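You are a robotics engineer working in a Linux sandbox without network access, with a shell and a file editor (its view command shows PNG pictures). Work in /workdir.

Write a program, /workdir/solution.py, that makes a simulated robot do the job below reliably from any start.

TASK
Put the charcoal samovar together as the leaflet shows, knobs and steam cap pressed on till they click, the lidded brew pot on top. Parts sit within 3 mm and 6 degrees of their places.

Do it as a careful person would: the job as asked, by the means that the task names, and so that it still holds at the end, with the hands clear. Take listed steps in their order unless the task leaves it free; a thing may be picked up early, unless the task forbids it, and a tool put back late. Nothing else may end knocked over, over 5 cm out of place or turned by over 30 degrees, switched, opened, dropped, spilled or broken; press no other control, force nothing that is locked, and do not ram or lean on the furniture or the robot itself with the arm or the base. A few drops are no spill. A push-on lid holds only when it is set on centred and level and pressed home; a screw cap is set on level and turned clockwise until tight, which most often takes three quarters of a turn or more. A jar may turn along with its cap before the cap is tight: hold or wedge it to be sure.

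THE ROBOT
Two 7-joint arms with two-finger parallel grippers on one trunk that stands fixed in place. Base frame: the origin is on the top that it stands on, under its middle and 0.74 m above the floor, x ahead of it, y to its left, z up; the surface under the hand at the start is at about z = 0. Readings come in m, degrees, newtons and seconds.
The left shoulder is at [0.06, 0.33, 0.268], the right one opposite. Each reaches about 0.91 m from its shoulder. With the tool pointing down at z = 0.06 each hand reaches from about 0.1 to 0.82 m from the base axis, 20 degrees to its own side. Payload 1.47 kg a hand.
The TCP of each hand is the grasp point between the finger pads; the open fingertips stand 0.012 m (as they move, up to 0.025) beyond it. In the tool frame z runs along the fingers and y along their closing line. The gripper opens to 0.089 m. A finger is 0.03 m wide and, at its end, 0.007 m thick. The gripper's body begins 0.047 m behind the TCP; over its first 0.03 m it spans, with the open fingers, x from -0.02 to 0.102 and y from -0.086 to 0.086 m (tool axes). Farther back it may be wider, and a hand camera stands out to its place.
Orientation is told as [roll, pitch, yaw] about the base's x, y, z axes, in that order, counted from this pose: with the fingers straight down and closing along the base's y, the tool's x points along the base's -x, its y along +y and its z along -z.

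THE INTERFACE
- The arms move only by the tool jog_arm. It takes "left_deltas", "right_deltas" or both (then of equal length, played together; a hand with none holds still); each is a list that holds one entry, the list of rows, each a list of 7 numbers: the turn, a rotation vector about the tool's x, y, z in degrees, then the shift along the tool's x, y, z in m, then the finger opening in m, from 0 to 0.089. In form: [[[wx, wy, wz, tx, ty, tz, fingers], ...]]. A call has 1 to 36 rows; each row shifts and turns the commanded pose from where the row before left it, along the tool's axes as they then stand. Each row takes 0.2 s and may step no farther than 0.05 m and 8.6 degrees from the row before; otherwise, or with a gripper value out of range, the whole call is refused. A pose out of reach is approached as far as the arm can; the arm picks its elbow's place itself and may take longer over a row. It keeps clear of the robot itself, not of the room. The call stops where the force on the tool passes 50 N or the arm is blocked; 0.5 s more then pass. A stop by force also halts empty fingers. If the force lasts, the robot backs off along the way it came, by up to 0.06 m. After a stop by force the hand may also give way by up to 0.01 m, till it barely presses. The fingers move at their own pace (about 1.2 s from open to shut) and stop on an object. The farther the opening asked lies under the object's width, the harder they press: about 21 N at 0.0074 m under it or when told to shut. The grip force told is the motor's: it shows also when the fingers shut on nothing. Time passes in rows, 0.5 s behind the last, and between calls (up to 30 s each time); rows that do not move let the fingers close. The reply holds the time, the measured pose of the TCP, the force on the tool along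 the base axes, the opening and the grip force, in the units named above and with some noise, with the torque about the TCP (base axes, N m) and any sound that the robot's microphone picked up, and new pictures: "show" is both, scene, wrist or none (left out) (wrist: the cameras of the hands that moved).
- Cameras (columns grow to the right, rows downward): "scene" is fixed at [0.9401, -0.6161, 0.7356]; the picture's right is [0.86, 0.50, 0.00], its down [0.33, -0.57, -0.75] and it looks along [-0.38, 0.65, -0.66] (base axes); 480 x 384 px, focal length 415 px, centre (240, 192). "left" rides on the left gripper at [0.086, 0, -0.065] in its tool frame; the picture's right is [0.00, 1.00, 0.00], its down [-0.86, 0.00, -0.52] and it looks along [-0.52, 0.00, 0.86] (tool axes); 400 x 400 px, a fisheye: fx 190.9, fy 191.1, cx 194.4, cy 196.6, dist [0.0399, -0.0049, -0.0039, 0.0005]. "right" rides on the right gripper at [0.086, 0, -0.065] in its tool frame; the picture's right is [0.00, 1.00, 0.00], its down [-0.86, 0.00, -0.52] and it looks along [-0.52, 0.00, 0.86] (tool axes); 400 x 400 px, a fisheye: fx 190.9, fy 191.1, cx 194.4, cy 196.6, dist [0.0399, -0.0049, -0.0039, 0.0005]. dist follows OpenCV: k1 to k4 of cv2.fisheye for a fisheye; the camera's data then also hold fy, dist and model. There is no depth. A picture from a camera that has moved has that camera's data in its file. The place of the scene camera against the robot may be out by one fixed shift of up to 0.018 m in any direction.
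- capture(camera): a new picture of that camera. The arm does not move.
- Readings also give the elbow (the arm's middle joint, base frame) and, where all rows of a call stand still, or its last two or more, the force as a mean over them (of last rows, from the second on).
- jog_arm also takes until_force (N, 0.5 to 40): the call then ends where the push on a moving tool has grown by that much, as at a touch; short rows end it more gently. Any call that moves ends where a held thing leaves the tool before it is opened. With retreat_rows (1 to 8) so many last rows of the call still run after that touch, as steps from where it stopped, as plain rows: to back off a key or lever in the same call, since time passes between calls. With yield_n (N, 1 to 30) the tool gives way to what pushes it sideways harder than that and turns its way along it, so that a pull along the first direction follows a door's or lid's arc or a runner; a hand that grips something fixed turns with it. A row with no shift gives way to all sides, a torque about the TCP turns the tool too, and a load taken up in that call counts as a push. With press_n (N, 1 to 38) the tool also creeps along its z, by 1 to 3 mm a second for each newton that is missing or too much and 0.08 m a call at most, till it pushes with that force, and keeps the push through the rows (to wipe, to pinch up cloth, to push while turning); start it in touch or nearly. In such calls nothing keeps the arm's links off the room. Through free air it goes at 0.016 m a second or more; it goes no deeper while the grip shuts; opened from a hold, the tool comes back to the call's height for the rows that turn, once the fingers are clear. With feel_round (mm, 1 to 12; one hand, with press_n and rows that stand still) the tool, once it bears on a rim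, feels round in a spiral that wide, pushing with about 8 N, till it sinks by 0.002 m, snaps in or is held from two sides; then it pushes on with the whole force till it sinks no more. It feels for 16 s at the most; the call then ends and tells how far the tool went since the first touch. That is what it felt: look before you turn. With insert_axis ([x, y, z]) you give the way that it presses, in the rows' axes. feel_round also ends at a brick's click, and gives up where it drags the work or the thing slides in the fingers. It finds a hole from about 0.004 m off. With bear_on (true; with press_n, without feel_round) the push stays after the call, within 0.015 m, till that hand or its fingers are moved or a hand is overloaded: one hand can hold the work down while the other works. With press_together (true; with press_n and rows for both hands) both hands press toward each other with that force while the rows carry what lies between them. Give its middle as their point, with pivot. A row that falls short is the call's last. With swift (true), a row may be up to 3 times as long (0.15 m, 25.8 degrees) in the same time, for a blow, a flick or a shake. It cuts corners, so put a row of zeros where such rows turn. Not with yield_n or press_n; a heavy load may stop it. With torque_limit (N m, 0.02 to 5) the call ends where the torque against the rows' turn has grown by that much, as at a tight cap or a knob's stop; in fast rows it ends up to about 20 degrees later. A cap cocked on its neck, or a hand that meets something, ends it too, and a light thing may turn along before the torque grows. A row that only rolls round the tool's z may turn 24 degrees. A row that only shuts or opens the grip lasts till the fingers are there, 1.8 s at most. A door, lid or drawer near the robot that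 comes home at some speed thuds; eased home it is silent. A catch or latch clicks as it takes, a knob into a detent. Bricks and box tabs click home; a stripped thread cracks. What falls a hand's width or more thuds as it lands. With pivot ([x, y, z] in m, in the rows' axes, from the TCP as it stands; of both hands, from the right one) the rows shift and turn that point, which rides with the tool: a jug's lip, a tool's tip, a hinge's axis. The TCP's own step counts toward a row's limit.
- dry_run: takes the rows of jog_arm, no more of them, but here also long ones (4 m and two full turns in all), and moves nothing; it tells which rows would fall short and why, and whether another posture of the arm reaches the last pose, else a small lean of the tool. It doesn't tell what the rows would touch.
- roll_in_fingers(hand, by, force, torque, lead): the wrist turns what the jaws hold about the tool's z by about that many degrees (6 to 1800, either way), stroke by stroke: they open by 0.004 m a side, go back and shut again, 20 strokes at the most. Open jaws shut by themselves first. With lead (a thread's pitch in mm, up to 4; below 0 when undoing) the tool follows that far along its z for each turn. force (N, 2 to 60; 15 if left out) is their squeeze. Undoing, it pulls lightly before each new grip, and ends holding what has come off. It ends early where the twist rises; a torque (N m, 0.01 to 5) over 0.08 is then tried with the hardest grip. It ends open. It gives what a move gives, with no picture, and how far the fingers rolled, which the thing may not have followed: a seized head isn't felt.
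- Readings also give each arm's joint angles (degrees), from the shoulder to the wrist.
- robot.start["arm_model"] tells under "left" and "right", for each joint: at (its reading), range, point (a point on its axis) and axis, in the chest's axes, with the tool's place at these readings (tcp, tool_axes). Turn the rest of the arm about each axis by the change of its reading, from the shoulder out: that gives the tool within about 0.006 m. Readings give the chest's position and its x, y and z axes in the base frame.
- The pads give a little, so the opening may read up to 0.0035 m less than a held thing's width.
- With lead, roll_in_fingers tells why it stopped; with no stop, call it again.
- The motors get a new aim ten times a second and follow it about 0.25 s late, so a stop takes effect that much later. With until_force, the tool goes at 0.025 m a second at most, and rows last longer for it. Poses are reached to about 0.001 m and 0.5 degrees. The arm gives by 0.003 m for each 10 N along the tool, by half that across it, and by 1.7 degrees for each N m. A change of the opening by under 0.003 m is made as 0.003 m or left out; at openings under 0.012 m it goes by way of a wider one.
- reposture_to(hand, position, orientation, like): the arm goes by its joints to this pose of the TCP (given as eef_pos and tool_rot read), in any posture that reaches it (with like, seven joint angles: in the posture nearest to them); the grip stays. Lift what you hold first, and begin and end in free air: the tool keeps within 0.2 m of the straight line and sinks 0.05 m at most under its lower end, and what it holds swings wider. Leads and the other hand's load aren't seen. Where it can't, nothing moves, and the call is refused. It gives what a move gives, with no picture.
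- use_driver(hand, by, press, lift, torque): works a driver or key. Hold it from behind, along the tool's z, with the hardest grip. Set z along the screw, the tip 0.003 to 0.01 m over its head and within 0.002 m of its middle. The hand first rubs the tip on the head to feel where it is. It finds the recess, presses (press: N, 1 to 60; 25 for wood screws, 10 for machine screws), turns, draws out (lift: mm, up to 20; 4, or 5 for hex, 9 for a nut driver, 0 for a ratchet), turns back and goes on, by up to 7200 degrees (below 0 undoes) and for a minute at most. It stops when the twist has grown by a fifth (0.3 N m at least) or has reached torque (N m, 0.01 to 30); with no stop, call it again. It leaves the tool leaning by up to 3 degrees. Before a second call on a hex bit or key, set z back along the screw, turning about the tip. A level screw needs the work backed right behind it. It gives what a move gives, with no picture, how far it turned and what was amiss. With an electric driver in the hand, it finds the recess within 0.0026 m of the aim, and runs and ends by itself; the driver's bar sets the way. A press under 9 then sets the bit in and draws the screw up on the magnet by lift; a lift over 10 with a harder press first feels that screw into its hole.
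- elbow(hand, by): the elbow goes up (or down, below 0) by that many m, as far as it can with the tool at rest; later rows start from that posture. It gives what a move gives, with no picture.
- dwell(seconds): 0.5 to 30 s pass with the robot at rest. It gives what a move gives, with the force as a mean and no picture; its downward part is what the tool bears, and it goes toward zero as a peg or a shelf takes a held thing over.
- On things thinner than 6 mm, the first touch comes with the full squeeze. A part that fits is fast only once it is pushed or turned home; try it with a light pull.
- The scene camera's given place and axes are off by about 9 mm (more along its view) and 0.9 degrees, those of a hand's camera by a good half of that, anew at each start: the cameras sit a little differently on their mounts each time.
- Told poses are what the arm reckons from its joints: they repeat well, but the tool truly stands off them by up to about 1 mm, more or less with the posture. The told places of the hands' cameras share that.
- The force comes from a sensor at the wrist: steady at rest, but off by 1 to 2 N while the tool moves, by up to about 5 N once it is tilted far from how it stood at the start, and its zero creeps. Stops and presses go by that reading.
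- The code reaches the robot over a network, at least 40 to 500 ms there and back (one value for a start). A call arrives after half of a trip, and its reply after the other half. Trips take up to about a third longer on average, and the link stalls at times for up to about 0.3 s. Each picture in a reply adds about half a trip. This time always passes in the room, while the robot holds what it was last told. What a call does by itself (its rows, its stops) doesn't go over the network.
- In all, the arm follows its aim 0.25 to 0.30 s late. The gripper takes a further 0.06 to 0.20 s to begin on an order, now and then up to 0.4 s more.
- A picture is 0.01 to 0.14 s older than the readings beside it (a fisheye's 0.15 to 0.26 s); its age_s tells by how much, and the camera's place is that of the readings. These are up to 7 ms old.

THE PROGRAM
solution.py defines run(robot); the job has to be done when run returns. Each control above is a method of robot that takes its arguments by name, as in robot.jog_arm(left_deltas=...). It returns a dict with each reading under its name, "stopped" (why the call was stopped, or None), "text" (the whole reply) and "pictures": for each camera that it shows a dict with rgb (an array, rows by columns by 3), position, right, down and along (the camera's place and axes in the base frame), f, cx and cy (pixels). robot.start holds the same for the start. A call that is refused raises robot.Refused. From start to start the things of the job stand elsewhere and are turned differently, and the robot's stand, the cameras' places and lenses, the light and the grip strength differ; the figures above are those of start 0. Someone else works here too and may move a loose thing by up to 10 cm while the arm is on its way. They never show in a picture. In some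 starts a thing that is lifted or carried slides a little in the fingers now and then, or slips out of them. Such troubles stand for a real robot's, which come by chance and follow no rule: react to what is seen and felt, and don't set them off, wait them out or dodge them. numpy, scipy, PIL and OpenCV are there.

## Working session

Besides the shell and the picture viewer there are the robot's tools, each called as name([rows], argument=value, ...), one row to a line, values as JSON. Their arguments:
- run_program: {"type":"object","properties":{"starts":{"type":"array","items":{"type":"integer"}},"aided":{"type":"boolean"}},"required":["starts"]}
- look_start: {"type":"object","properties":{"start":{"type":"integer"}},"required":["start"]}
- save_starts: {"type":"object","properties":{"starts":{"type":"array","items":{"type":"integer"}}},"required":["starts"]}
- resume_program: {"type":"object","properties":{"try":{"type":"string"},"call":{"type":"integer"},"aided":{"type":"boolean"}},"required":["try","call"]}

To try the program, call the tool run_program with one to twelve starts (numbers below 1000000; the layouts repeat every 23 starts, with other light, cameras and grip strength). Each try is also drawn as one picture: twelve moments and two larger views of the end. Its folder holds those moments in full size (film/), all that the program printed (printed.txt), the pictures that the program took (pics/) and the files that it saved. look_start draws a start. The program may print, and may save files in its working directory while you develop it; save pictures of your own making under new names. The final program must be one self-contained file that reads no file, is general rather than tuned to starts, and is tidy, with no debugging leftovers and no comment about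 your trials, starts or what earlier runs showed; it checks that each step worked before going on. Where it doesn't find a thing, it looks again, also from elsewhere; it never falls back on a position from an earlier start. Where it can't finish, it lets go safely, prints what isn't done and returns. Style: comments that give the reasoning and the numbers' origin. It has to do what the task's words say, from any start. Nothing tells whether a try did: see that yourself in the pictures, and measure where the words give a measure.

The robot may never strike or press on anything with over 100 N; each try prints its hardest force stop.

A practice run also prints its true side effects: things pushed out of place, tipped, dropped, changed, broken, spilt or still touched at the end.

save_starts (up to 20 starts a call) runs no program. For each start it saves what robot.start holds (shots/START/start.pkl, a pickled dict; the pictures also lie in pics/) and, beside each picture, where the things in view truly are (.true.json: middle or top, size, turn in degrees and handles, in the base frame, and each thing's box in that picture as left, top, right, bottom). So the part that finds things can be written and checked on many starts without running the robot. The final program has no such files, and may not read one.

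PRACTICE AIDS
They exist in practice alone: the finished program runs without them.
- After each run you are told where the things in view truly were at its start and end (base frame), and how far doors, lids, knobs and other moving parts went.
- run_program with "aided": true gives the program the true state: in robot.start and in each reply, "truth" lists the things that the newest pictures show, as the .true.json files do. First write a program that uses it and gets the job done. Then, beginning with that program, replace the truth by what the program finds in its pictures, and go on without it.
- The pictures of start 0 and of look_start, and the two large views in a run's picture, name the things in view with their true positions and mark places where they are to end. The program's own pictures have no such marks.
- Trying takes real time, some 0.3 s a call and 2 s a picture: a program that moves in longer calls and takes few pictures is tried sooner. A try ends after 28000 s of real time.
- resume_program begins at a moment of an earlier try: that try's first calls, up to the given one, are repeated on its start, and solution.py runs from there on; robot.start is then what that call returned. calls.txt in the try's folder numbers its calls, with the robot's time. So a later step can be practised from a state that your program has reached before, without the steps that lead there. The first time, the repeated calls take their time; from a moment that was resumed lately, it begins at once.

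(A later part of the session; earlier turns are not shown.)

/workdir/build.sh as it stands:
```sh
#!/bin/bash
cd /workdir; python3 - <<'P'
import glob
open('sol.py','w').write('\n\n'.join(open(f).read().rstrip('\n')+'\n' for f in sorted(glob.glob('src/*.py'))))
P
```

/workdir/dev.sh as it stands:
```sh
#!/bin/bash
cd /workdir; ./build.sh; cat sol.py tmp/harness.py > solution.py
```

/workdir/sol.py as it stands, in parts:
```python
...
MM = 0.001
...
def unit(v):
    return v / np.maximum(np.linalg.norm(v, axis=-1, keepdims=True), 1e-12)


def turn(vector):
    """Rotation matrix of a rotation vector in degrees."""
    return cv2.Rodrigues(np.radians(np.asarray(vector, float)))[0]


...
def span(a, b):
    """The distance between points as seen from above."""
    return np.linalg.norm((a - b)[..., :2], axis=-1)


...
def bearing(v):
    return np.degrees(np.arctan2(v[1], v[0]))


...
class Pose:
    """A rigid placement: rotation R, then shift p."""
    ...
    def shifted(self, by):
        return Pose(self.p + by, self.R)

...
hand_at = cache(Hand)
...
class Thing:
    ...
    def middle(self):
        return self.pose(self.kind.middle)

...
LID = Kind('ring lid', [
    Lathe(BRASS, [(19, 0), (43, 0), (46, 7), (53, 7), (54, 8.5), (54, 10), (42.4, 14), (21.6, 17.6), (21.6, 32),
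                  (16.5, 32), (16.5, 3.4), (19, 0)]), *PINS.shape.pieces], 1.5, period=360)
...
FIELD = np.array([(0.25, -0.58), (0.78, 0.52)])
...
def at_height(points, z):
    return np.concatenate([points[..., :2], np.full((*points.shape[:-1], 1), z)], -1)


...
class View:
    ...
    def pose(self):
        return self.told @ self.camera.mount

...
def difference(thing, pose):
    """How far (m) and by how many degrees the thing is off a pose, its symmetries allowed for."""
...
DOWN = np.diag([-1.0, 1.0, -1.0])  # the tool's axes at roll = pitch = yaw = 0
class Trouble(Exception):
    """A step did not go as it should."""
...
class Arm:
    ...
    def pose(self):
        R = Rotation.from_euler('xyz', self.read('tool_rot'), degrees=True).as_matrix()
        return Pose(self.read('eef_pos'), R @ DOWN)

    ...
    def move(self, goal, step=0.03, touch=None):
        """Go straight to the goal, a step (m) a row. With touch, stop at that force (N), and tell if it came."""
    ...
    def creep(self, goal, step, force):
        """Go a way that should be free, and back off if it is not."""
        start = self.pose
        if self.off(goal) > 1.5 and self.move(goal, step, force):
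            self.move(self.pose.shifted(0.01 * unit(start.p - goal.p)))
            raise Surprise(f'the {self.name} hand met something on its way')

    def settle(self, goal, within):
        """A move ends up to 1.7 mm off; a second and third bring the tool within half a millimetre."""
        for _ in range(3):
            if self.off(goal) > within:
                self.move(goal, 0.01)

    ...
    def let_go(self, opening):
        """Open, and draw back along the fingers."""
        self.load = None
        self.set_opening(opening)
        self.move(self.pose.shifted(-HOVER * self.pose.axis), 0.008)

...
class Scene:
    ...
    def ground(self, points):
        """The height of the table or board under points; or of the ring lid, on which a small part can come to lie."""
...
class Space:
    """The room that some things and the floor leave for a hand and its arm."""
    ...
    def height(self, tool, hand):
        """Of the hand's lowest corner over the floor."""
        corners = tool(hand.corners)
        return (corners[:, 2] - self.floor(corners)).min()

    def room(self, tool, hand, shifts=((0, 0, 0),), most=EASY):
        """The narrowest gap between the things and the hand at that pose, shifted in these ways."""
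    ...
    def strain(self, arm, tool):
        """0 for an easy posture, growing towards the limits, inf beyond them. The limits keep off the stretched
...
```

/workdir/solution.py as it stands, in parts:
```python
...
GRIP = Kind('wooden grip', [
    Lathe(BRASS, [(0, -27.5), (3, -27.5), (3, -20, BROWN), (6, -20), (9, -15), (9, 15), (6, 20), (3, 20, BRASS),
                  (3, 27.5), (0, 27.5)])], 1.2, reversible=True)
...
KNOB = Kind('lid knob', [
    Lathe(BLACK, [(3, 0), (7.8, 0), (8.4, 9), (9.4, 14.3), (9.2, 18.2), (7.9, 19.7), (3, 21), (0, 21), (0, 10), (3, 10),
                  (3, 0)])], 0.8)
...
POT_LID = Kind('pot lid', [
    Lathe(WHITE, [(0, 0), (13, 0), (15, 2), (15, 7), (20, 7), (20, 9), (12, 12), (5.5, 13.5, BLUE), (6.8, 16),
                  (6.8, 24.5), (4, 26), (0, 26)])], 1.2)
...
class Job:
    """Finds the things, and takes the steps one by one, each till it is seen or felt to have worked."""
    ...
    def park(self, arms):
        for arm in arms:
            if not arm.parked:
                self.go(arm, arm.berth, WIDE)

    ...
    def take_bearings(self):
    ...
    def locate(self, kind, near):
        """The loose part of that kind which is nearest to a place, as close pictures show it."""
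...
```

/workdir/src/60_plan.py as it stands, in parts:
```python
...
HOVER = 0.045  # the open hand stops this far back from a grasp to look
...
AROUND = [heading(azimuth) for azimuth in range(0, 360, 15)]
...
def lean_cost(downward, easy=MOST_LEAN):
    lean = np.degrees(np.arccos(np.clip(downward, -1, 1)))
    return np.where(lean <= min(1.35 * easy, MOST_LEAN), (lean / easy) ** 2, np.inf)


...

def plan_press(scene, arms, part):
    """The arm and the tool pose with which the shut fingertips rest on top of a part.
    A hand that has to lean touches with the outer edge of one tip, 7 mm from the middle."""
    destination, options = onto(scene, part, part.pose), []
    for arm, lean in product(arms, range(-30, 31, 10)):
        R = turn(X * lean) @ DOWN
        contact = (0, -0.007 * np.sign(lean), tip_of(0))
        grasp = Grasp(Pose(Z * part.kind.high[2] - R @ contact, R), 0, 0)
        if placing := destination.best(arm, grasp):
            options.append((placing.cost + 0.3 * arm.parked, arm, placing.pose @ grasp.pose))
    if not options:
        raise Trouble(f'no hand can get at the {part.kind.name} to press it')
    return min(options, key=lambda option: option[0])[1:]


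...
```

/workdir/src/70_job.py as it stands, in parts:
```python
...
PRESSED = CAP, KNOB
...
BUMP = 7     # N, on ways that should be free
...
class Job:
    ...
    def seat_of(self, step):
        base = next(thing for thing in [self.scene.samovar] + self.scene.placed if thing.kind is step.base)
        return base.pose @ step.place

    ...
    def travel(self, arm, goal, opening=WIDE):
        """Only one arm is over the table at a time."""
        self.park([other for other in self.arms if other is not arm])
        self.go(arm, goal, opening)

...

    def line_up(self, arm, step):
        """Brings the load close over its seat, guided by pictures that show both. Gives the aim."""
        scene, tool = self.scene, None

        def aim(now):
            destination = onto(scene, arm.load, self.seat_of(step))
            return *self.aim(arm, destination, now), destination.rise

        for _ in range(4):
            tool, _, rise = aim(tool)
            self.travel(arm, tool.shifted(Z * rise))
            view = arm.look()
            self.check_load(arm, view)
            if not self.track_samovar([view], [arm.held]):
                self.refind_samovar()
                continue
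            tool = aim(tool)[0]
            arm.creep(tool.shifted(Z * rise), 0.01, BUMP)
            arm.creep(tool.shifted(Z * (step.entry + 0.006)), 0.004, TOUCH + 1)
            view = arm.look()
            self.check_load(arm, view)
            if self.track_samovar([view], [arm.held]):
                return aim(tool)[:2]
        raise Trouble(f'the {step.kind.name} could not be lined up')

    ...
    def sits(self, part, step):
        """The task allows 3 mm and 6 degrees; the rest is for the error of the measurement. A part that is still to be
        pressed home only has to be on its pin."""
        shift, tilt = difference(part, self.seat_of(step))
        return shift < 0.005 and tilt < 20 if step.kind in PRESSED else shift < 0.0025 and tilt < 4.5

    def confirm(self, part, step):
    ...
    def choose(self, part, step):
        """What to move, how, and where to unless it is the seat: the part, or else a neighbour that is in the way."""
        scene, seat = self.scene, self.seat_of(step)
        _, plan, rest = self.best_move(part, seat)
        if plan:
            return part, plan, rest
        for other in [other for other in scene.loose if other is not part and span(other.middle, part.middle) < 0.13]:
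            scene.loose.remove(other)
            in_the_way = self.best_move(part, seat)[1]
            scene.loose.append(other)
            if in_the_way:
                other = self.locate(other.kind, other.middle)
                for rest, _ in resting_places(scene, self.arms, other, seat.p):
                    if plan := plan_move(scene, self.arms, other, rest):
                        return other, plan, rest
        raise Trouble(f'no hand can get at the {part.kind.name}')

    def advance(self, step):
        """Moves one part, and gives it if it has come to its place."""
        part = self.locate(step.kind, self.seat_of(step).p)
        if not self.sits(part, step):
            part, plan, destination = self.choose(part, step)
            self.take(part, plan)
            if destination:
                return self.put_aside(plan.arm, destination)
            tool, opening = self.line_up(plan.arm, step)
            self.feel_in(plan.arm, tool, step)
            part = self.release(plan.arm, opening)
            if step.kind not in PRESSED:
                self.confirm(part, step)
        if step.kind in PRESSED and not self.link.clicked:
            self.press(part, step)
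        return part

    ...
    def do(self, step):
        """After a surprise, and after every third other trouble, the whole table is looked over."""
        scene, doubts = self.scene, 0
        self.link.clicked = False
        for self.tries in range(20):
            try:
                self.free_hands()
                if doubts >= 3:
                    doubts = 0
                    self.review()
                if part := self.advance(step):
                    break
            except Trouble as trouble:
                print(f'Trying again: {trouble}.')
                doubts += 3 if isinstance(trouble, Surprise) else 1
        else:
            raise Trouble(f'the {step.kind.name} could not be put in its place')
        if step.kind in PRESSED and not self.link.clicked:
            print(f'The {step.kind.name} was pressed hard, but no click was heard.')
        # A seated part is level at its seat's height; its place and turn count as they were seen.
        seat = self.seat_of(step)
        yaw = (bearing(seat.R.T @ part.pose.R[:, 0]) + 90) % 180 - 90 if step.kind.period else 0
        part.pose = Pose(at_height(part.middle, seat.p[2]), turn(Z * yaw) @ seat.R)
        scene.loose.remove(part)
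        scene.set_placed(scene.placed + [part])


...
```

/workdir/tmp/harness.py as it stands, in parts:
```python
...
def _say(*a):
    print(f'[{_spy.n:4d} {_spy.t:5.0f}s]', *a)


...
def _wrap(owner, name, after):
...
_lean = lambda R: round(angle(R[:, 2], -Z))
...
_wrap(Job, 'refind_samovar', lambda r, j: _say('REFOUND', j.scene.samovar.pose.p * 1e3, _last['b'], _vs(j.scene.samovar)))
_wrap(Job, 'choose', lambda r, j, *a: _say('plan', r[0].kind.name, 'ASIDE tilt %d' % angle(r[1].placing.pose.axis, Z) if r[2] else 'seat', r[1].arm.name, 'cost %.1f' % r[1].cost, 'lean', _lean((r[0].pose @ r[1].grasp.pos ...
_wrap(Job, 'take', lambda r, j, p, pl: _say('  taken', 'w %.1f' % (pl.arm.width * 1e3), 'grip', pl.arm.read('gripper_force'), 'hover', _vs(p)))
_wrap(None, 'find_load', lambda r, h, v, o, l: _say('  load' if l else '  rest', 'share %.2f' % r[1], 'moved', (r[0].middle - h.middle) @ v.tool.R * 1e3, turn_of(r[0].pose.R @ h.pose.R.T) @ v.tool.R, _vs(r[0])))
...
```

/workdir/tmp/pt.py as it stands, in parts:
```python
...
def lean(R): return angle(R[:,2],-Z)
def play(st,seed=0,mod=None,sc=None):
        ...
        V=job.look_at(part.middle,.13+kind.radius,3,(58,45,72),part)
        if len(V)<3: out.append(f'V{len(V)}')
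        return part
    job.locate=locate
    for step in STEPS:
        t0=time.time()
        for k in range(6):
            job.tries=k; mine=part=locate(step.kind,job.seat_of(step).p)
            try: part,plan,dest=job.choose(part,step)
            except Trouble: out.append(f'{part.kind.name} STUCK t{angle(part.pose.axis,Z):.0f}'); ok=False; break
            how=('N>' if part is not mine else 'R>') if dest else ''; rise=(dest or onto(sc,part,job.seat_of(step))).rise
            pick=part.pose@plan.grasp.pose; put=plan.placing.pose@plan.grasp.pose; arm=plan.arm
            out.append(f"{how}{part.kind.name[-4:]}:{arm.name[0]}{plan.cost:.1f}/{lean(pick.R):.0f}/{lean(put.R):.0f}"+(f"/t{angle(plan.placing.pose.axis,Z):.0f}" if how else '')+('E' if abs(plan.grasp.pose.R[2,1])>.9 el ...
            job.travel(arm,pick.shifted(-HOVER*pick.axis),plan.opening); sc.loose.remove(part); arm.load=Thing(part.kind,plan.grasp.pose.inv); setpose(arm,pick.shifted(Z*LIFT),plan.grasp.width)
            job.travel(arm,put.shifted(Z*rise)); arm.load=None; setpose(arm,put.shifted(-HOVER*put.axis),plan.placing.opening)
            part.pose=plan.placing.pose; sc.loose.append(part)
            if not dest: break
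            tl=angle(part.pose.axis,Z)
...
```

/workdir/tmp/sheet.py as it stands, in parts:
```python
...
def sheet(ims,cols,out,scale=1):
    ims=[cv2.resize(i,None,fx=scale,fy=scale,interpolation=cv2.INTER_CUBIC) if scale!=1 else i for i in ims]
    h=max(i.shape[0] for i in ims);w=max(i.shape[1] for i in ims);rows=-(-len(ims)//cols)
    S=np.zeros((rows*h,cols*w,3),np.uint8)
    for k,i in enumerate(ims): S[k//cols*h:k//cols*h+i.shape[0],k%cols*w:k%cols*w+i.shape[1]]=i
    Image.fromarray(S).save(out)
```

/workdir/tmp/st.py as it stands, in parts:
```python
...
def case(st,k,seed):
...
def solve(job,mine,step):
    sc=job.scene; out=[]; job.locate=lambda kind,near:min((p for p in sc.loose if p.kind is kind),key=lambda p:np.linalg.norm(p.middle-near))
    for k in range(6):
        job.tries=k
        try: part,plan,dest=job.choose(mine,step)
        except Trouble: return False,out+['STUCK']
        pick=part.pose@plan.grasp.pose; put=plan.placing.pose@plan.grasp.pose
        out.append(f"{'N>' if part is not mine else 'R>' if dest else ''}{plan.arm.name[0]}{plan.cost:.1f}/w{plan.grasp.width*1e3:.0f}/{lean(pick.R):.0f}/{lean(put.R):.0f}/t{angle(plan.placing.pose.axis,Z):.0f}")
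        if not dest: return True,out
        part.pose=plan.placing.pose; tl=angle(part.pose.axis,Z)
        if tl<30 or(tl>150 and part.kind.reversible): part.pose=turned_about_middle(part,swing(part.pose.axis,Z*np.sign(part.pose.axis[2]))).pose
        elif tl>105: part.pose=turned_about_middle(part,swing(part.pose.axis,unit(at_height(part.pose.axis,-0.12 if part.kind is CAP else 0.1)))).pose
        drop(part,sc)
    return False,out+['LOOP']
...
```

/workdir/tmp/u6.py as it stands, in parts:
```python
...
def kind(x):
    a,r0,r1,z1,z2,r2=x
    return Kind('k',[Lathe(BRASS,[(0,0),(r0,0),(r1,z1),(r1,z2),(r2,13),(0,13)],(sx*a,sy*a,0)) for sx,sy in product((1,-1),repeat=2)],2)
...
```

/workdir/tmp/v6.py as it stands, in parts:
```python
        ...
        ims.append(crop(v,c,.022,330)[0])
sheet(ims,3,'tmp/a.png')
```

```bash
cd /workdir && grep -A12 "plan ring lid" runs/021_start36/printed.txt | cut -c1-170 | head -14; echo; grep -h -A9 -E "plan (ring lid|brew pot) seat" runs/01[679]*/printed.txt runs/02[12]*/printed.txt | grep -E "plan|share" | awk '/plan/{printf "\n%s %s: ", $4,$5; next} {n=split($0,a,"]"); printf "%s] %s | ", a[3], $NF}'
```

```text
[ 350   753s] plan ring lid seat left cost 0.1 lean 0 0 w 43.2 open 63 55 gcost 0.00
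[ 359   774s]   rest share 0.66 moved [0.3 0.4 0. ] [-0.   0.3  0.2] d[ 0.9  0.1 -0. ] tilt 0.2/0 yaw-0.1
[ 360   776s]   taken w 42.9 grip 22.6 hover d[ 1.2 -0.1 -0. ] yaw-0.1
[ 364   784s]   load share 0.60 moved [-0.4  0.3  4. ] [-0.1 -0.4  0.1] d[ 0.2  0.8 -1. ] tilt 0.5/0 yaw-5.5
[ 364   784s]   track True [[0.6, 790.97], [0.41, 65.32]] d[-0.  -0.6  0. ] yaw-0.9
[ 367   788s]   load share 0.63 moved [0. 0. 0.] [0. 0. 0.] d[ 1.   0.6 -0.6] yaw-6.0
[ 367   788s]   track True [[0.62, 779.66], [0.49, 69.58]] d[-0.  -0.5  0. ] yaw-0.9
[ 370   797s]     touch 3 short by [0.1 0.  7.4] F [ 0.3 -0.1  1.1]
[ 384   817s]   track True [[0.55, 2520.19], [0.46, 342.03]] d[-0.1 -0.6  0. ] yaw-0.7
[ 384   817s]   sits False [-0.1 -0.5 -0.2] deg 5.0 d[ 0.5  0.3 -0.2] yaw-0.7
Trying again: the ring lid does not sit right.
[ 384   817s] -- step 4 ring lid
[ 391   832s] examine ring lid [598.1 -23.6 158.8] merit 0.70 d[ 1.1  0.4 -0.2] yaw-0.7
--


plan ring:  [-0.1  0.3 -0.1] yaw0.1 |  [ 0.1 -0.  -0.1] yaw0.2 | 
plan brew:  [-0.   0.2 -0.6] yaw0.5 |  [-0.1 -0.   0. ] yaw1.0 | 
plan ring: 
plan ring:  [ 0.2  0.1 -0.2] yaw0.1 |  [ 0.2 -0.   0.1] yaw0.5 | 
plan brew:  [-0.2 -0.   0.3] yaw0.4 |  [0.2 0.1 0.3] yaw0.1 | 
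plan ring:  [-0.4  0.1  0.1] yaw-0.3 |  [0.3 0.  1.6] yaw-1.7 |  [0.  0.3 0.2] yaw-1.6 | 
plan brew:  [ 0.2 -0.3 -0.3] yaw-0.3 |  [-0.1 -0.  -0.1] yaw0.5 |  [-0.1 -0.1 -0. ] yaw0.0 | 
plan ring:  [ 0.1 -0.5 -0.1] yaw-0.1 |  [ 0.4 -2.3  1. ] yaw-1.0 |  [0. 0. 0.] yaw-1.3 | 
plan brew:  [ 0.3 -0.  -0.2] yaw-0.0 |  [0.1 0.3 0.3] yaw0.1 |  [0. 0. 0.] yaw-0.4 | 
plan ring:  [-0.  -0.2  0.5] yaw-0.7 |  [-0.2 -0.1 -0. ] yaw-0.8 |  [-0.1 -0.1 -0. ] yaw-0.2 | 
plan ring:  [-0.   0.3  0.2] yaw-0.1 |  [-0.1 -0.4  0.1] yaw-5.5 |  [0. 0. 0.] yaw-6.0 | 
plan ring:  [ 0.4  0.2 -0.7] yaw0.3 |  [-0.2 -0.1  0.2] yaw0.1 |  [ 0.3  0.1 -0. ] yaw0.6 | 
plan brew:  [ 0.4  0.1 -0.1] yaw0.4 |  [0.3 0.2 0.8] yaw-0.3 |  [ 0.2 -0.1 -0.4] yaw0.1 | 
plan ring:  [-0.6  0.3  0.2] yaw-0.7 |  [ 0.7 -4.6  0.5] yaw-1.0 |  [0. 0. 0.] yaw-1.1 | 
plan brew:  [ 0.  -0.3  0.2] yaw0.1 |  [0.4 0.4 0.4] yaw0.2 |  [-0.2  0.  -0.7] yaw0.9 | 
plan ring:  [-0.3  0.4 -0.4] yaw0.2 |  [ 0.1  0.  -0.2] yaw0.4 |  [ 0.1 -0.   0.1] yaw0.4 | 
plan brew:  [-0.2 -0.3 -0.1] yaw0.1 |  [ 0.6  0.2 -0.9] yaw0.8 |  [0.1 0.  1.1] yaw0.1 | 
plan ring:  [ 0.4 -0.  -0.7] yaw-0.2 |  [-0.  -0.5 -0.2] yaw-0.3 |  [-0.   0.1 -0.1] yaw-0.2 | 
plan brew:  [ 0.2 -0.1  0.1] yaw-0.4 |  [-0.1 -0.  -0.4] yaw0.5 |  [0. 0. 0.] yaw-0.0 | 
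plan ring:  [-0.6 -0.4 -0.1] yaw0.4 |  [ 0.9 -0.1 -0.1] yaw-0.3 |  [0. 0. 0.] yaw-0.3 | 
plan brew:  [ 0.4 -0.2  0.3] yaw-0.9 |  [-0.1  0.2 -0.2] yaw0.1 |  [ 0.1  0.1 -0.1] yaw-0.4 | 
```

```bash
cd /workdir && cat > tmp/e1.py <<'EOF'
import sys
sys.path.insert(0,'tmp'); from ed import *
sub('src/70_job.py', '''        """The task allows 3 mm and 6 degrees; the rest is for the error of the measurement. A part that is still to be
        pressed home only has to be on its pin."""
        shift, tilt = difference(part, self.seat_of(step))
        return shift < 0.005 and tilt < 20 if step.kind in PRESSED else shift < 0.0025 and tilt < 4.5
''', '''        """The task allows 3 mm and 6 degrees, and the lid only 4.3 degrees, which shift its pins by 3 mm; the rest is
        for the error of the measurement. A part that is still to be pressed home only has to be on its pin."""
        shift, tilt = difference(part, self.seat_of(step))
        if step.kind in PRESSED:
            return shift < 0.005 and tilt < 20
        return shift < 0.0025 and tilt < (3.3 if step.kind is LID else 4.5)
''')
sub('src/70_job.py', '''        # A seated part is level at its seat's height; its place and turn count as they were seen.
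        seat = self.seat_of(step)
        yaw = (bearing(seat.R.T @ part.pose.R[:, 0]) + 90) % 180 - 90 if step.kind.period else 0
        part.pose = Pose(at_height(part.middle, seat.p[2]), turn(Z * yaw) @ seat.R)
''', '''        # A seated part is level at its seat's height. Sight errs as much as the hand, so the part counts as halfway
        # between where it was seen and where it belongs; that also keeps errors from adding up in the stack.
        seat = self.seat_of(step)
        yaw = (bearing(seat.R.T @ part.pose.R[:, 0]) + 90) % 180 - 90 if step.kind.period else 0
        part.pose = Pose(at_height((part.middle + seat.p) / 2, seat.p[2]), turn(Z * yaw / 2) @ seat.R)
''')
sub('src/60_plan.py', "def plan_press(scene, arms, part):", '''def plan_shove(scene, arms, part):
    """For a part that cannot be grasped where it lies: the arm, the tool pose beside it, and the stroke with which
    the shut fingertips push it to a place with more room and in easier reach, away from the table's far edge."""
    space, own, hand = scene.space(part), Space([part], scene.floor), hand_at(0)
    things, footprints = KDTree(space.points), KDTree(space.points[:, :2])
    tightest, options = min(things.query(part.cloud)[0].min(), 0.003), []
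    for way, length in product(AROUND, (0.04, 0.07, 0.1)):
        path, end = np.linspace(0, length, 12)[:, None] * way, part.middle + length * way
        if (FIELD[0, 0] + 0.05 < end[0] < max(part.middle[0] - 0.01, 0.64)
                and things.query(part.cloud + path[:, None])[0].min() >= tightest):
            reach = min(span(end, arm.chain.shoulder) for arm in arms)
            cost = max(0.08 - footprints.query(end[:2])[0], 0) / 0.02 + max(reach - 0.56, 0) / 0.05 + length / 0.2
            options += [(cost + lean_cost(np.cos(np.radians(pitch))), way, length, turn(Z * spin) @ turn(Y * pitch) @ DOWN)
                        for spin in bearing(way) + np.arange(0, 360, 90) for pitch in range(-60, 61, 15)]
    for _, way, length, R in sorted(options, key=lambda option: option[0]):
        # The lowest edge of the fingertips begins 2 mm over the ground and 2 cm behind the part, and 7 mm from its front.
        corners = hand.corners @ R.T
        lowest = corners[corners[:, 2] < corners[:, 2].min() + MM].mean(0)
        behind = 0.02 + ((part.middle - part.cloud) @ way).max()
        tool = Pose(at_height(part.middle - behind * way, scene.ground(part.cloud).max() + 0.002) - lowest, R)
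        stroke, coming = (length + 0.012) * way, np.linspace(0, -HOVER, 5)[:, None] * tool.axis
        shifts = np.vstack([coming, np.linspace(0, 1, 12)[:, None] * stroke, stroke + coming])
        if space.height(tool, hand) > 0 and own.room(tool, hand, coming) > 0.002 and space.room(tool, hand, shifts) > 0.003:
            for arm in sorted(arms, key=lambda arm: span(arm.chain.shoulder, part.middle)):
                if all(space.strain(arm, tool.shifted(shift)) < 1.5 for shift in (0 * Z, coming[-1], stroke, shifts[-1])):
                    return arm, tool, stroke
    raise Trouble(f'no hand can get at the {part.kind.name}')


def plan_press(scene, arms, part):''')
sub('src/60_plan.py', "begins 2 mm over the ground and 2 cm behind the part, and 7 mm from its front.", "begins 2 mm over the ground and 2 cm behind the part, which leaves a gap of 12 mm.")
sub('src/70_job.py', '''                        return other, plan, rest
        raise Trouble(f'no hand can get at the {part.kind.name}')
''', '''                        return other, plan, rest
        return part, None, None
''')
sub('src/70_job.py', '''            part, plan, destination = self.choose(part, step)
''', '''            part, plan, destination = self.choose(part, step)
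            if not plan:
                return self.shove(part)
''')
sub('src/70_job.py', '''    def line_up(self, arm, step):''', '''    def shove(self, part):
        arm, tool, stroke = plan_shove(self.scene, self.arms, part)
        self.travel(arm, tool.shifted(-HOVER * tool.axis), 0)
        arm.creep(tool, 0.005, 5)
        arm.settle(tool, 0.7)
        arm.move(tool.shifted(stroke), 0.004, BUMP)
        part.pose = part.pose.shifted(unit(stroke) * max(span(arm.pose.p, tool.p) - 0.012, 0))
        arm.let_go(0)

    def line_up(self, arm, step):''')
sub('tmp/st.py', """        try: part,plan,dest=job.choose(mine,step)
        except Trouble: return False,out+['STUCK']
""", """        part,plan,dest=job.choose(mine,step)
        if not plan:
            t=time.time()
            try: arm,tool,stroke=plan_shove(sc,job.arms,part)
            except Trouble: return False,out+['STUCK']
            out.append(f'S>{arm.name[0]}{np.linalg.norm(stroke)*1e3:.0f}/{lean(tool.R):.0f}[{time.time()-t:.0f}s]'); part.pose=part.pose.shifted(stroke-.012*unit(stroke)); continue
""")
sub('tmp/pt.py', """            try: part,plan,dest=job.choose(part,step)
            except Trouble: out""", """            part,plan,dest=job.choose(part,step)
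            if not plan: out""")
sub('tmp/harness.py', "lambda r, j, *a: _say('plan', r[0].kind.name,", "lambda r, j, *a: _say('NO PLAN') if not r[1] else _say('plan', r[0].kind.name,")
sub('tmp/harness.py', "_wrap(Job, 'take',", "_wrap(None, 'plan_shove', lambda r, s, a, p: _say('SHOVE', p.kind.name, r[0].name, 'lean', _lean(r[1].R), r[2] * 1e3))\n_wrap(Job, 'take',")
EOF
./py tmp/e1.py; ./dev.sh; grep -n "FIELD" src/*.py | head -3; (timeout 560 ./py tmp/st.py 2,5,9 0 12 > tmp/st_a.txt 2>&1 &); timeout 560 ./py tmp/st.py 10,7,3,1 0 12 > tmp/st_b.txt 2>&1; sleep 5; cat tmp/st_a.txt tmp/st_b.txt | grep -E "FAIL|S>|Error|File" | cut -c1-220; cat tmp/st_a.txt tmp/st_b.txt | wc -l
```

```text
src/40_sight.py:4:FIELD = np.array([(0.25, -0.58), (0.78, 0.52)])
src/45_find.py:106:        points = at_height(lattice(*FIELD, cell), height)
src/55_scene.py:48:            return np.where(points[..., 0] < FIELD[0, 0] + 0.02, 0.275, 0.155)
FAIL 2 2 L16 tap key at [ 583. -157.    8.] sam 78 tilt 100 STUCK 7s
FAIL 2 3 L0 tap key at [453. -55.   8.] sam 64 tilt 100 STUCK 7s
FAIL 2 5 L14 tap key at [626. -97.   8.] sam 110 tilt 100 STUCK 5s
OK   2 8 L12 tap key at [519. -33.   8.] sam 120 tilt 100 S>r52/30[2s] R>r2.1/w18/12/0/t100 R>r6.2/w18/61/40/t0 r0.5/w32/0/0/t0 18s
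FAIL 2 10 L3 tap key at [ 672. -107.    8.] sam 82 tilt 100 STUCK 3s
FAIL 5 10 L6 steam cap at [628. -89.   8.] sam 83 tilt 89 STUCK 2s
OK   9 0 L9 brew pot at [588. 144.  38.] sam 183 tilt 73 S>l112/15[4s] R>l1.5/w58/55/20/t0 l0.1/w58/0/0/t0 9s
OK   10 0 L10 pot lid at [565. -18.  13.] sam 82 tilt 131 S>l52/45[1s] S>l52/30[1s] S>l52/30[1s] R>l2.7/w40/23/55/t85 R>l1.7/w14/35/32/t18 l0.0/w14/0/0/t0 17s
FAIL 7 2 L21 lid knob at [581. -61.   9.] sam 91 tilt 84 STUCK 4s
FAIL 1 3 L22 wooden grip at [ 494. -117.    9.] sam 72 tilt 90 STUCK 5s
FAIL 1 6 L20 wooden grip at [622. -46.   9.] sam 81 tilt 90 STUCK 3s
76
```

```bash
cd /workdir && cat > tmp/w3.py <<'EOF'
from st import *
import inspect, sol, collections
src=inspect.getsource(sol.plan_shove)
src=src.replace("        if space.height(tool, hand) > 0 and","        C[(space.height(tool, hand) > 0, own.room(tool, hand, coming) > 0.002, space.room(tool, hand, coming) > 0.003, space.room(tool, hand, shifts) > 0.003)]+=1\n        if space.height(tool, hand) > 0 and").replace("    for _, way, length, R in sorted","    print(sorted({(round(bearing(o[1])),o[2]) for o in options}))\n    for _, way, length, R in sorted")
ims=[]
for k,seed in ((2,2),(2,5),(5,10),(7,2),(1,6),(2,10)):
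    st=(seed*7+k)%23; job,part,step=case(st,k,seed); sc=job.scene
    G=dict(vars(sol)); G['C']=collections.Counter(); exec(src,G)
    try: G['plan_shove'](sc,job.arms,part)
    except Trouble: pass
    print(k,seed,part.middle*1e3,sc.samovar.pose.p*1e3,{tuple(map(int,a)):b for a,b in G['C'].items()})
    im=np.full((400,400,3),255,np.uint8)
    for t in sc.things():
        P=t.cloud; uv=((P[:,:2]-part.middle[:2])*1000*[1,-1]+200).astype(int); ok=(uv>=0).all(1)&(uv<400).all(1)
        for (u,v),z in zip(uv[ok],P[ok,2]): im[v,u]=(255,0,0) if t is part else (0,0,0) if z<.03 else (150,150,255)
    ims.append(im)
sheet(ims,3,'tmp/a.png')
EOF
./py tmp/w3.py
```

```text
[(-165, 0.04), (-165, 0.07), (-165, 0.1), (-150, 0.04), (-150, 0.07), (-150, 0.1), (-135, 0.04), (-105, 0.04), (-90, 0.04), (-75, 0.04), (-75, 0.07), (-60, 0.04), (-60, 0.07), (-45, 0.04), (-45, 0.07), (-30, 0.04), (-15, 0.04), (0, 0.04), (15, 0.04), (180, 0.04), (180, 0.07), (180, 0.1)]
2 2 [ 582.88 -157.3     7.63] [572.05 -79.56   0.  ] {(1, 1, 0, 0): 653, (1, 0, 0, 0): 118, (1, 1, 1, 1): 8, (1, 1, 1, 0): 13}
[(-165, 0.04), (-165, 0.07), (-165, 0.1), (-150, 0.04), (-150, 0.07), (-150, 0.1), (-135, 0.04), (-135, 0.07), (-135, 0.1), (-120, 0.04), (-120, 0.07), (-105, 0.04), (-105, 0.07), (-90, 0.04), (-90, 0.07), (-75, 0.04), (75, 0.04), (90, 0.04), (90, 0.07), (90, 0.1), (135, 0.04), (150, 0.04), (165, 0.04), (180, 0.04)]
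2 5 [625.52 -97.27   7.63] [543.98 -23.31   0.  ] {(1, 1, 0, 0): 588, (1, 0, 0, 0): 91, (1, 1, 1, 0): 119, (1, 0, 1, 0): 19, (1, 1, 1, 1): 43, (0, 0, 0, 0): 1, (0, 0, 1, 0): 3}
[(-150, 0.04), (-150, 0.07), (-150, 0.1), (-135, 0.04), (-135, 0.07), (-135, 0.1), (-120, 0.04), (-120, 0.07), (-120, 0.1), (-105, 0.04), (-105, 0.07), (-90, 0.04), (-90, 0.07), (-75, 0.04), (75, 0.04), (90, 0.04)]
5 10 [627.81 -89.4    8.32] [571.77 -28.16   0.  ] {(0, 1, 0, 0): 389, (0, 0, 0, 0): 95, (1, 1, 0, 0): 52, (1, 1, 1, 1): 10, (1, 1, 1, 0): 13, (1, 0, 0, 0): 15, (1, 0, 1, 0): 2}
[(-120, 0.04), (-120, 0.07), (-120, 0.1), (-105, 0.04), (-105, 0.07), (-105, 0.1), (-90, 0.04), (-90, 0.07), (-90, 0.1), (-75, 0.04), (-75, 0.07), (-75, 0.1), (-60, 0.04), (-60, 0.07), (-60, 0.1), (-45, 0.04), (-45, 0.07), (-30, 0.04), (-15, 0.04), (0, 0.04), (15, 0.04), (30, 0.04), (45, 0.04), (45, 0.07), (60, 0.04), (60, 0.07), (60, 0.1), (75, 0.04), (75, 0.07), (75, 0.1), (90, 0.04), (90, 0.07), (90, 0.1), (105, 0.04), (105, 0.07), (105, 0.1), (120, 0.04), (120, 0.07), (120, 0.1), (135, 0.04)]
7 2 [580.67 -60.97   8.88] [490.03 -55.93   0.  ] {(0, 1, 0, 0): 909, (0, 0, 0, 0): 189, (1, 1, 0, 0): 181, (1, 0, 0, 0): 71, (1, 1, 1, 0): 42, (1, 1, 1, 1): 28, (1, 0, 1, 1): 5, (1, 0, 1, 0): 15}
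[(75, 0.04), (90, 0.07)]
1 6 [622.11 -46.23   8.98] [548.24 -12.03   0.  ] {(1, 1, 0, 0): 48, (1, 0, 0, 0): 14, (1, 1, 1, 0): 8, (1, 1, 1, 1): 2}
[(-150, 0.04), (-150, 0.07), (-150, 0.1), (-135, 0.04), (-135, 0.07), (-135, 0.1), (-120, 0.04), (-120, 0.07), (-105, 0.04), (-105, 0.07)]
2 10 [ 671.57 -106.98    7.63] [614.31 -48.98   0.  ] {(1, 1, 0, 0): 306, (1, 0, 0, 0): 40, (1, 1, 1, 1): 8, (1, 1, 1, 0): 6}
```

View /workdir/tmp/a.png

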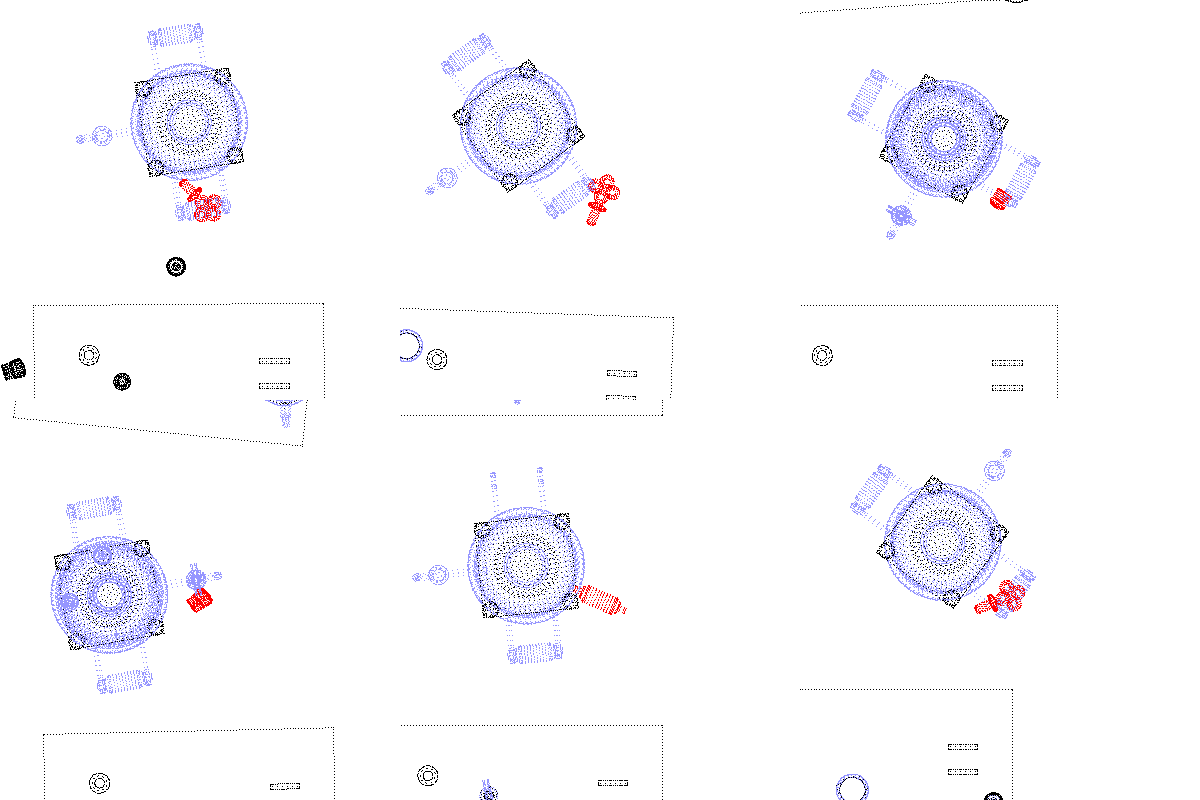

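```bash
cd /workdir && cat > tmp/e1.py <<'EOF'
import sys
sys.path.insert(0,'tmp'); from ed import *
sub('src/60_plan.py', "tool.shifted(shift)) < 1.5 for", "tool.shifted(shift)) < 2.5 for")
EOF
./py tmp/e1.py; ./dev.sh; cat >> solution.py <<'EOF'

_RESUME = ('/workdir/runs/022_start46/marks.pkl', 46)


def _run(robot):
    job = Job(robot)
    job.take_bearings()
    for kind, near in ((KNOB, (.705, -.214, 0)), (GRIP, (.48, -.22, 0)), (POT_LID, (.66, .37, 0)), (KNOB, (.43, -.33, 0))):
        try:
            part = job.locate(kind, np.array(near))
            job.shove(part)
            _say('believed', part.middle * 1e3)
            job.locate(kind, part.middle)
        except Trouble as t:
            _say('TROUBLE', t)
    job.park(job.arms)
EOF
ls runs/022_start46/; sed -n 44,48p runs/022_start46/calls.txt | cut -c1-150
```

```text
calls.txt
film
film.png
log.pkl
marks.pkl
pics
printed.txt
solution.py
44 64.8 s capture
45 67.7 s reposture_to
46 67.9 s capture
47 92.4 s reposture_to
48 98.1 s jog_arm
```

resume_program(try="022_start46", call=46, aided=true)

```text
start 46: the program ran to its end; ended at 470 s after 155 calls; force stops 0; side effects: none; picture: runs/023_start46/film.png
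truly, at the start (base frame, m): charcoal samovar middle [0.453, 0.019, 0.075], turned -123.0 degrees; copper flue middle [0.606, -0.314, 0.07], turned 4.0 degrees; ring lid middle [0.46, 0.258, 0.026], turned 89.0 degrees; tap key middle [0.574, -0.394, 0.037], turned 97.0 degrees; wooden grip middle [0.564, -0.259, 0.019], turned -47.0 degrees; wooden grip middle [0.48, -0.22, 0.019], turned -1.0 degrees; samovar crown middle [0.554, 0.363, 0.027], turned 83.0 degrees; little brew pot middle [0.67, 0.244, 0.036], turned -33.0 degrees; brew pot lid middle [0.663, 0.376, 0.023], turned 161.0 degrees; black lid knob middle [0.705, -0.214, 0.009], turned -91.0 degrees; black lid knob middle [0.433, -0.327, 0.021], turned 120.0 degrees; steam cap middle [0.611, -0.363, 0.019], turned 179.0 degrees; samovar leaflet middle [0.2, -0.03, 0.133], turned 92.0 degrees; polishing board middle [0.546, -0.29, 0.015], turned 98.0 degrees
truly, at the end (base frame, m): charcoal samovar middle [0.453, 0.019, 0.075], turned -123.0 degrees; copper flue middle [0.604, -0.313, 0.07], turned 5.0 degrees; ring lid middle [0.46, 0.258, 0.026], turned 89.0 degrees; tap key middle [0.572, -0.394, 0.037], turned 98.0 degrees; wooden grip middle [0.561, -0.259, 0.019], turned -46.0 degrees; wooden grip middle [0.518, -0.233, 0.019], turned -28.0 degrees; samovar crown middle [0.554, 0.363, 0.027], turned 83.0 degrees; little brew pot middle [0.67, 0.244, 0.036], turned -33.0 degrees; brew pot lid middle [0.645, 0.314, 0.023], turned 156.0 degrees; black lid knob middle [0.686, -0.177, 0.01], turned -117.0 degrees; black lid knob middle [0.459, -0.3, 0.021], turned 111.0 degrees; steam cap middle [0.609, -0.362, 0.019], turned 180.0 degrees; gilt-rimmed glass middle [0.338, 0.585, 0.051], turned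 90.0 degrees; glass holder middle [0.422, 0.558, 0.038], turned 90.0 degrees; glass board middle [0.38, 0.62, 0.005], turned 90.0 degrees; gilt-rimmed glass middle [0.338, 0.705, 0.051], turned 90.0 degrees
[  57    96s] examine lid knob [ 704.5 -214.4    9.5] merit 0.57 d[-0.5 -0.4  0.5] tilt 80.1/81
[  57    96s] SHOVE lid knob right lean 15 [-29.  108.2   0. ]
[  64   121s] believed [ 678.5 -117.3    9.5]
[  77   155s] examine lid knob [ 666.7 -139.     9. ] merit 0.00 d[-19.3  38.   -1. ] tilt 83.3/81
[  90   174s] SOUGHT lid knob [ 686.3 -177.7   10.3]
[ 101   208s] examine lid knob [ 686.  -176.9   10. ] merit 0.74 d[-0.   0.1  0. ] tilt 77.7/81
[ 113   239s] examine wooden grip [ 478.9 -220.6   19.1] merit 0.65 d[-0.1  0.4  0.1] yaw-0.2 tilt 0.4
[ 113   239s] SHOVE wooden grip right lean 15 [ 50.2 -13.5   0. ]
[ 120   260s] believed [ 518.6 -231.3   19.1]
[ 133   291s] examine wooden grip [ 517.8 -232.9   19.1] merit 0.61 d[-0.2  0.1  0.1] yaw-0.4 tilt 0.5
[ 146   321s] examine pot lid [663.7 376.3  23. ] merit 0.78 d[ 0.7  0.3 -0. ]
[ 146   321s] SHOVE pot lid left lean 15 [-21.2 -79.2   0. ]
[ 153   344s] believed [645.2 307.3  23. ]
[ 166   374s] examine pot lid [645.1 313.7  23. ] merit 0.78 d[ 0.1 -0.3  0. ]
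[ 179   407s] examine lid knob [ 431.2 -328.    20.5] merit 0.70 d[ 0.2  1.  -0.5]
[ 179   407s] SHOVE lid knob right lean 30 [26. 45.  0.]
[ 186   431s] believed [ 451.2 -293.4   20.5]
[ 199   464s] examine lid knob [ 459.7 -299.9   20.5] merit 0.65 d[ 0.7  0.1 -0.5]
[ 201   470s] END {'reposture_to': array([ 40. ,  86.4, 181.2]), 'jog_arm': array([ 82. , 230. , 288.9]), 'capture': array([33., 21.,  0.])} pictures 33 cpu 25
```

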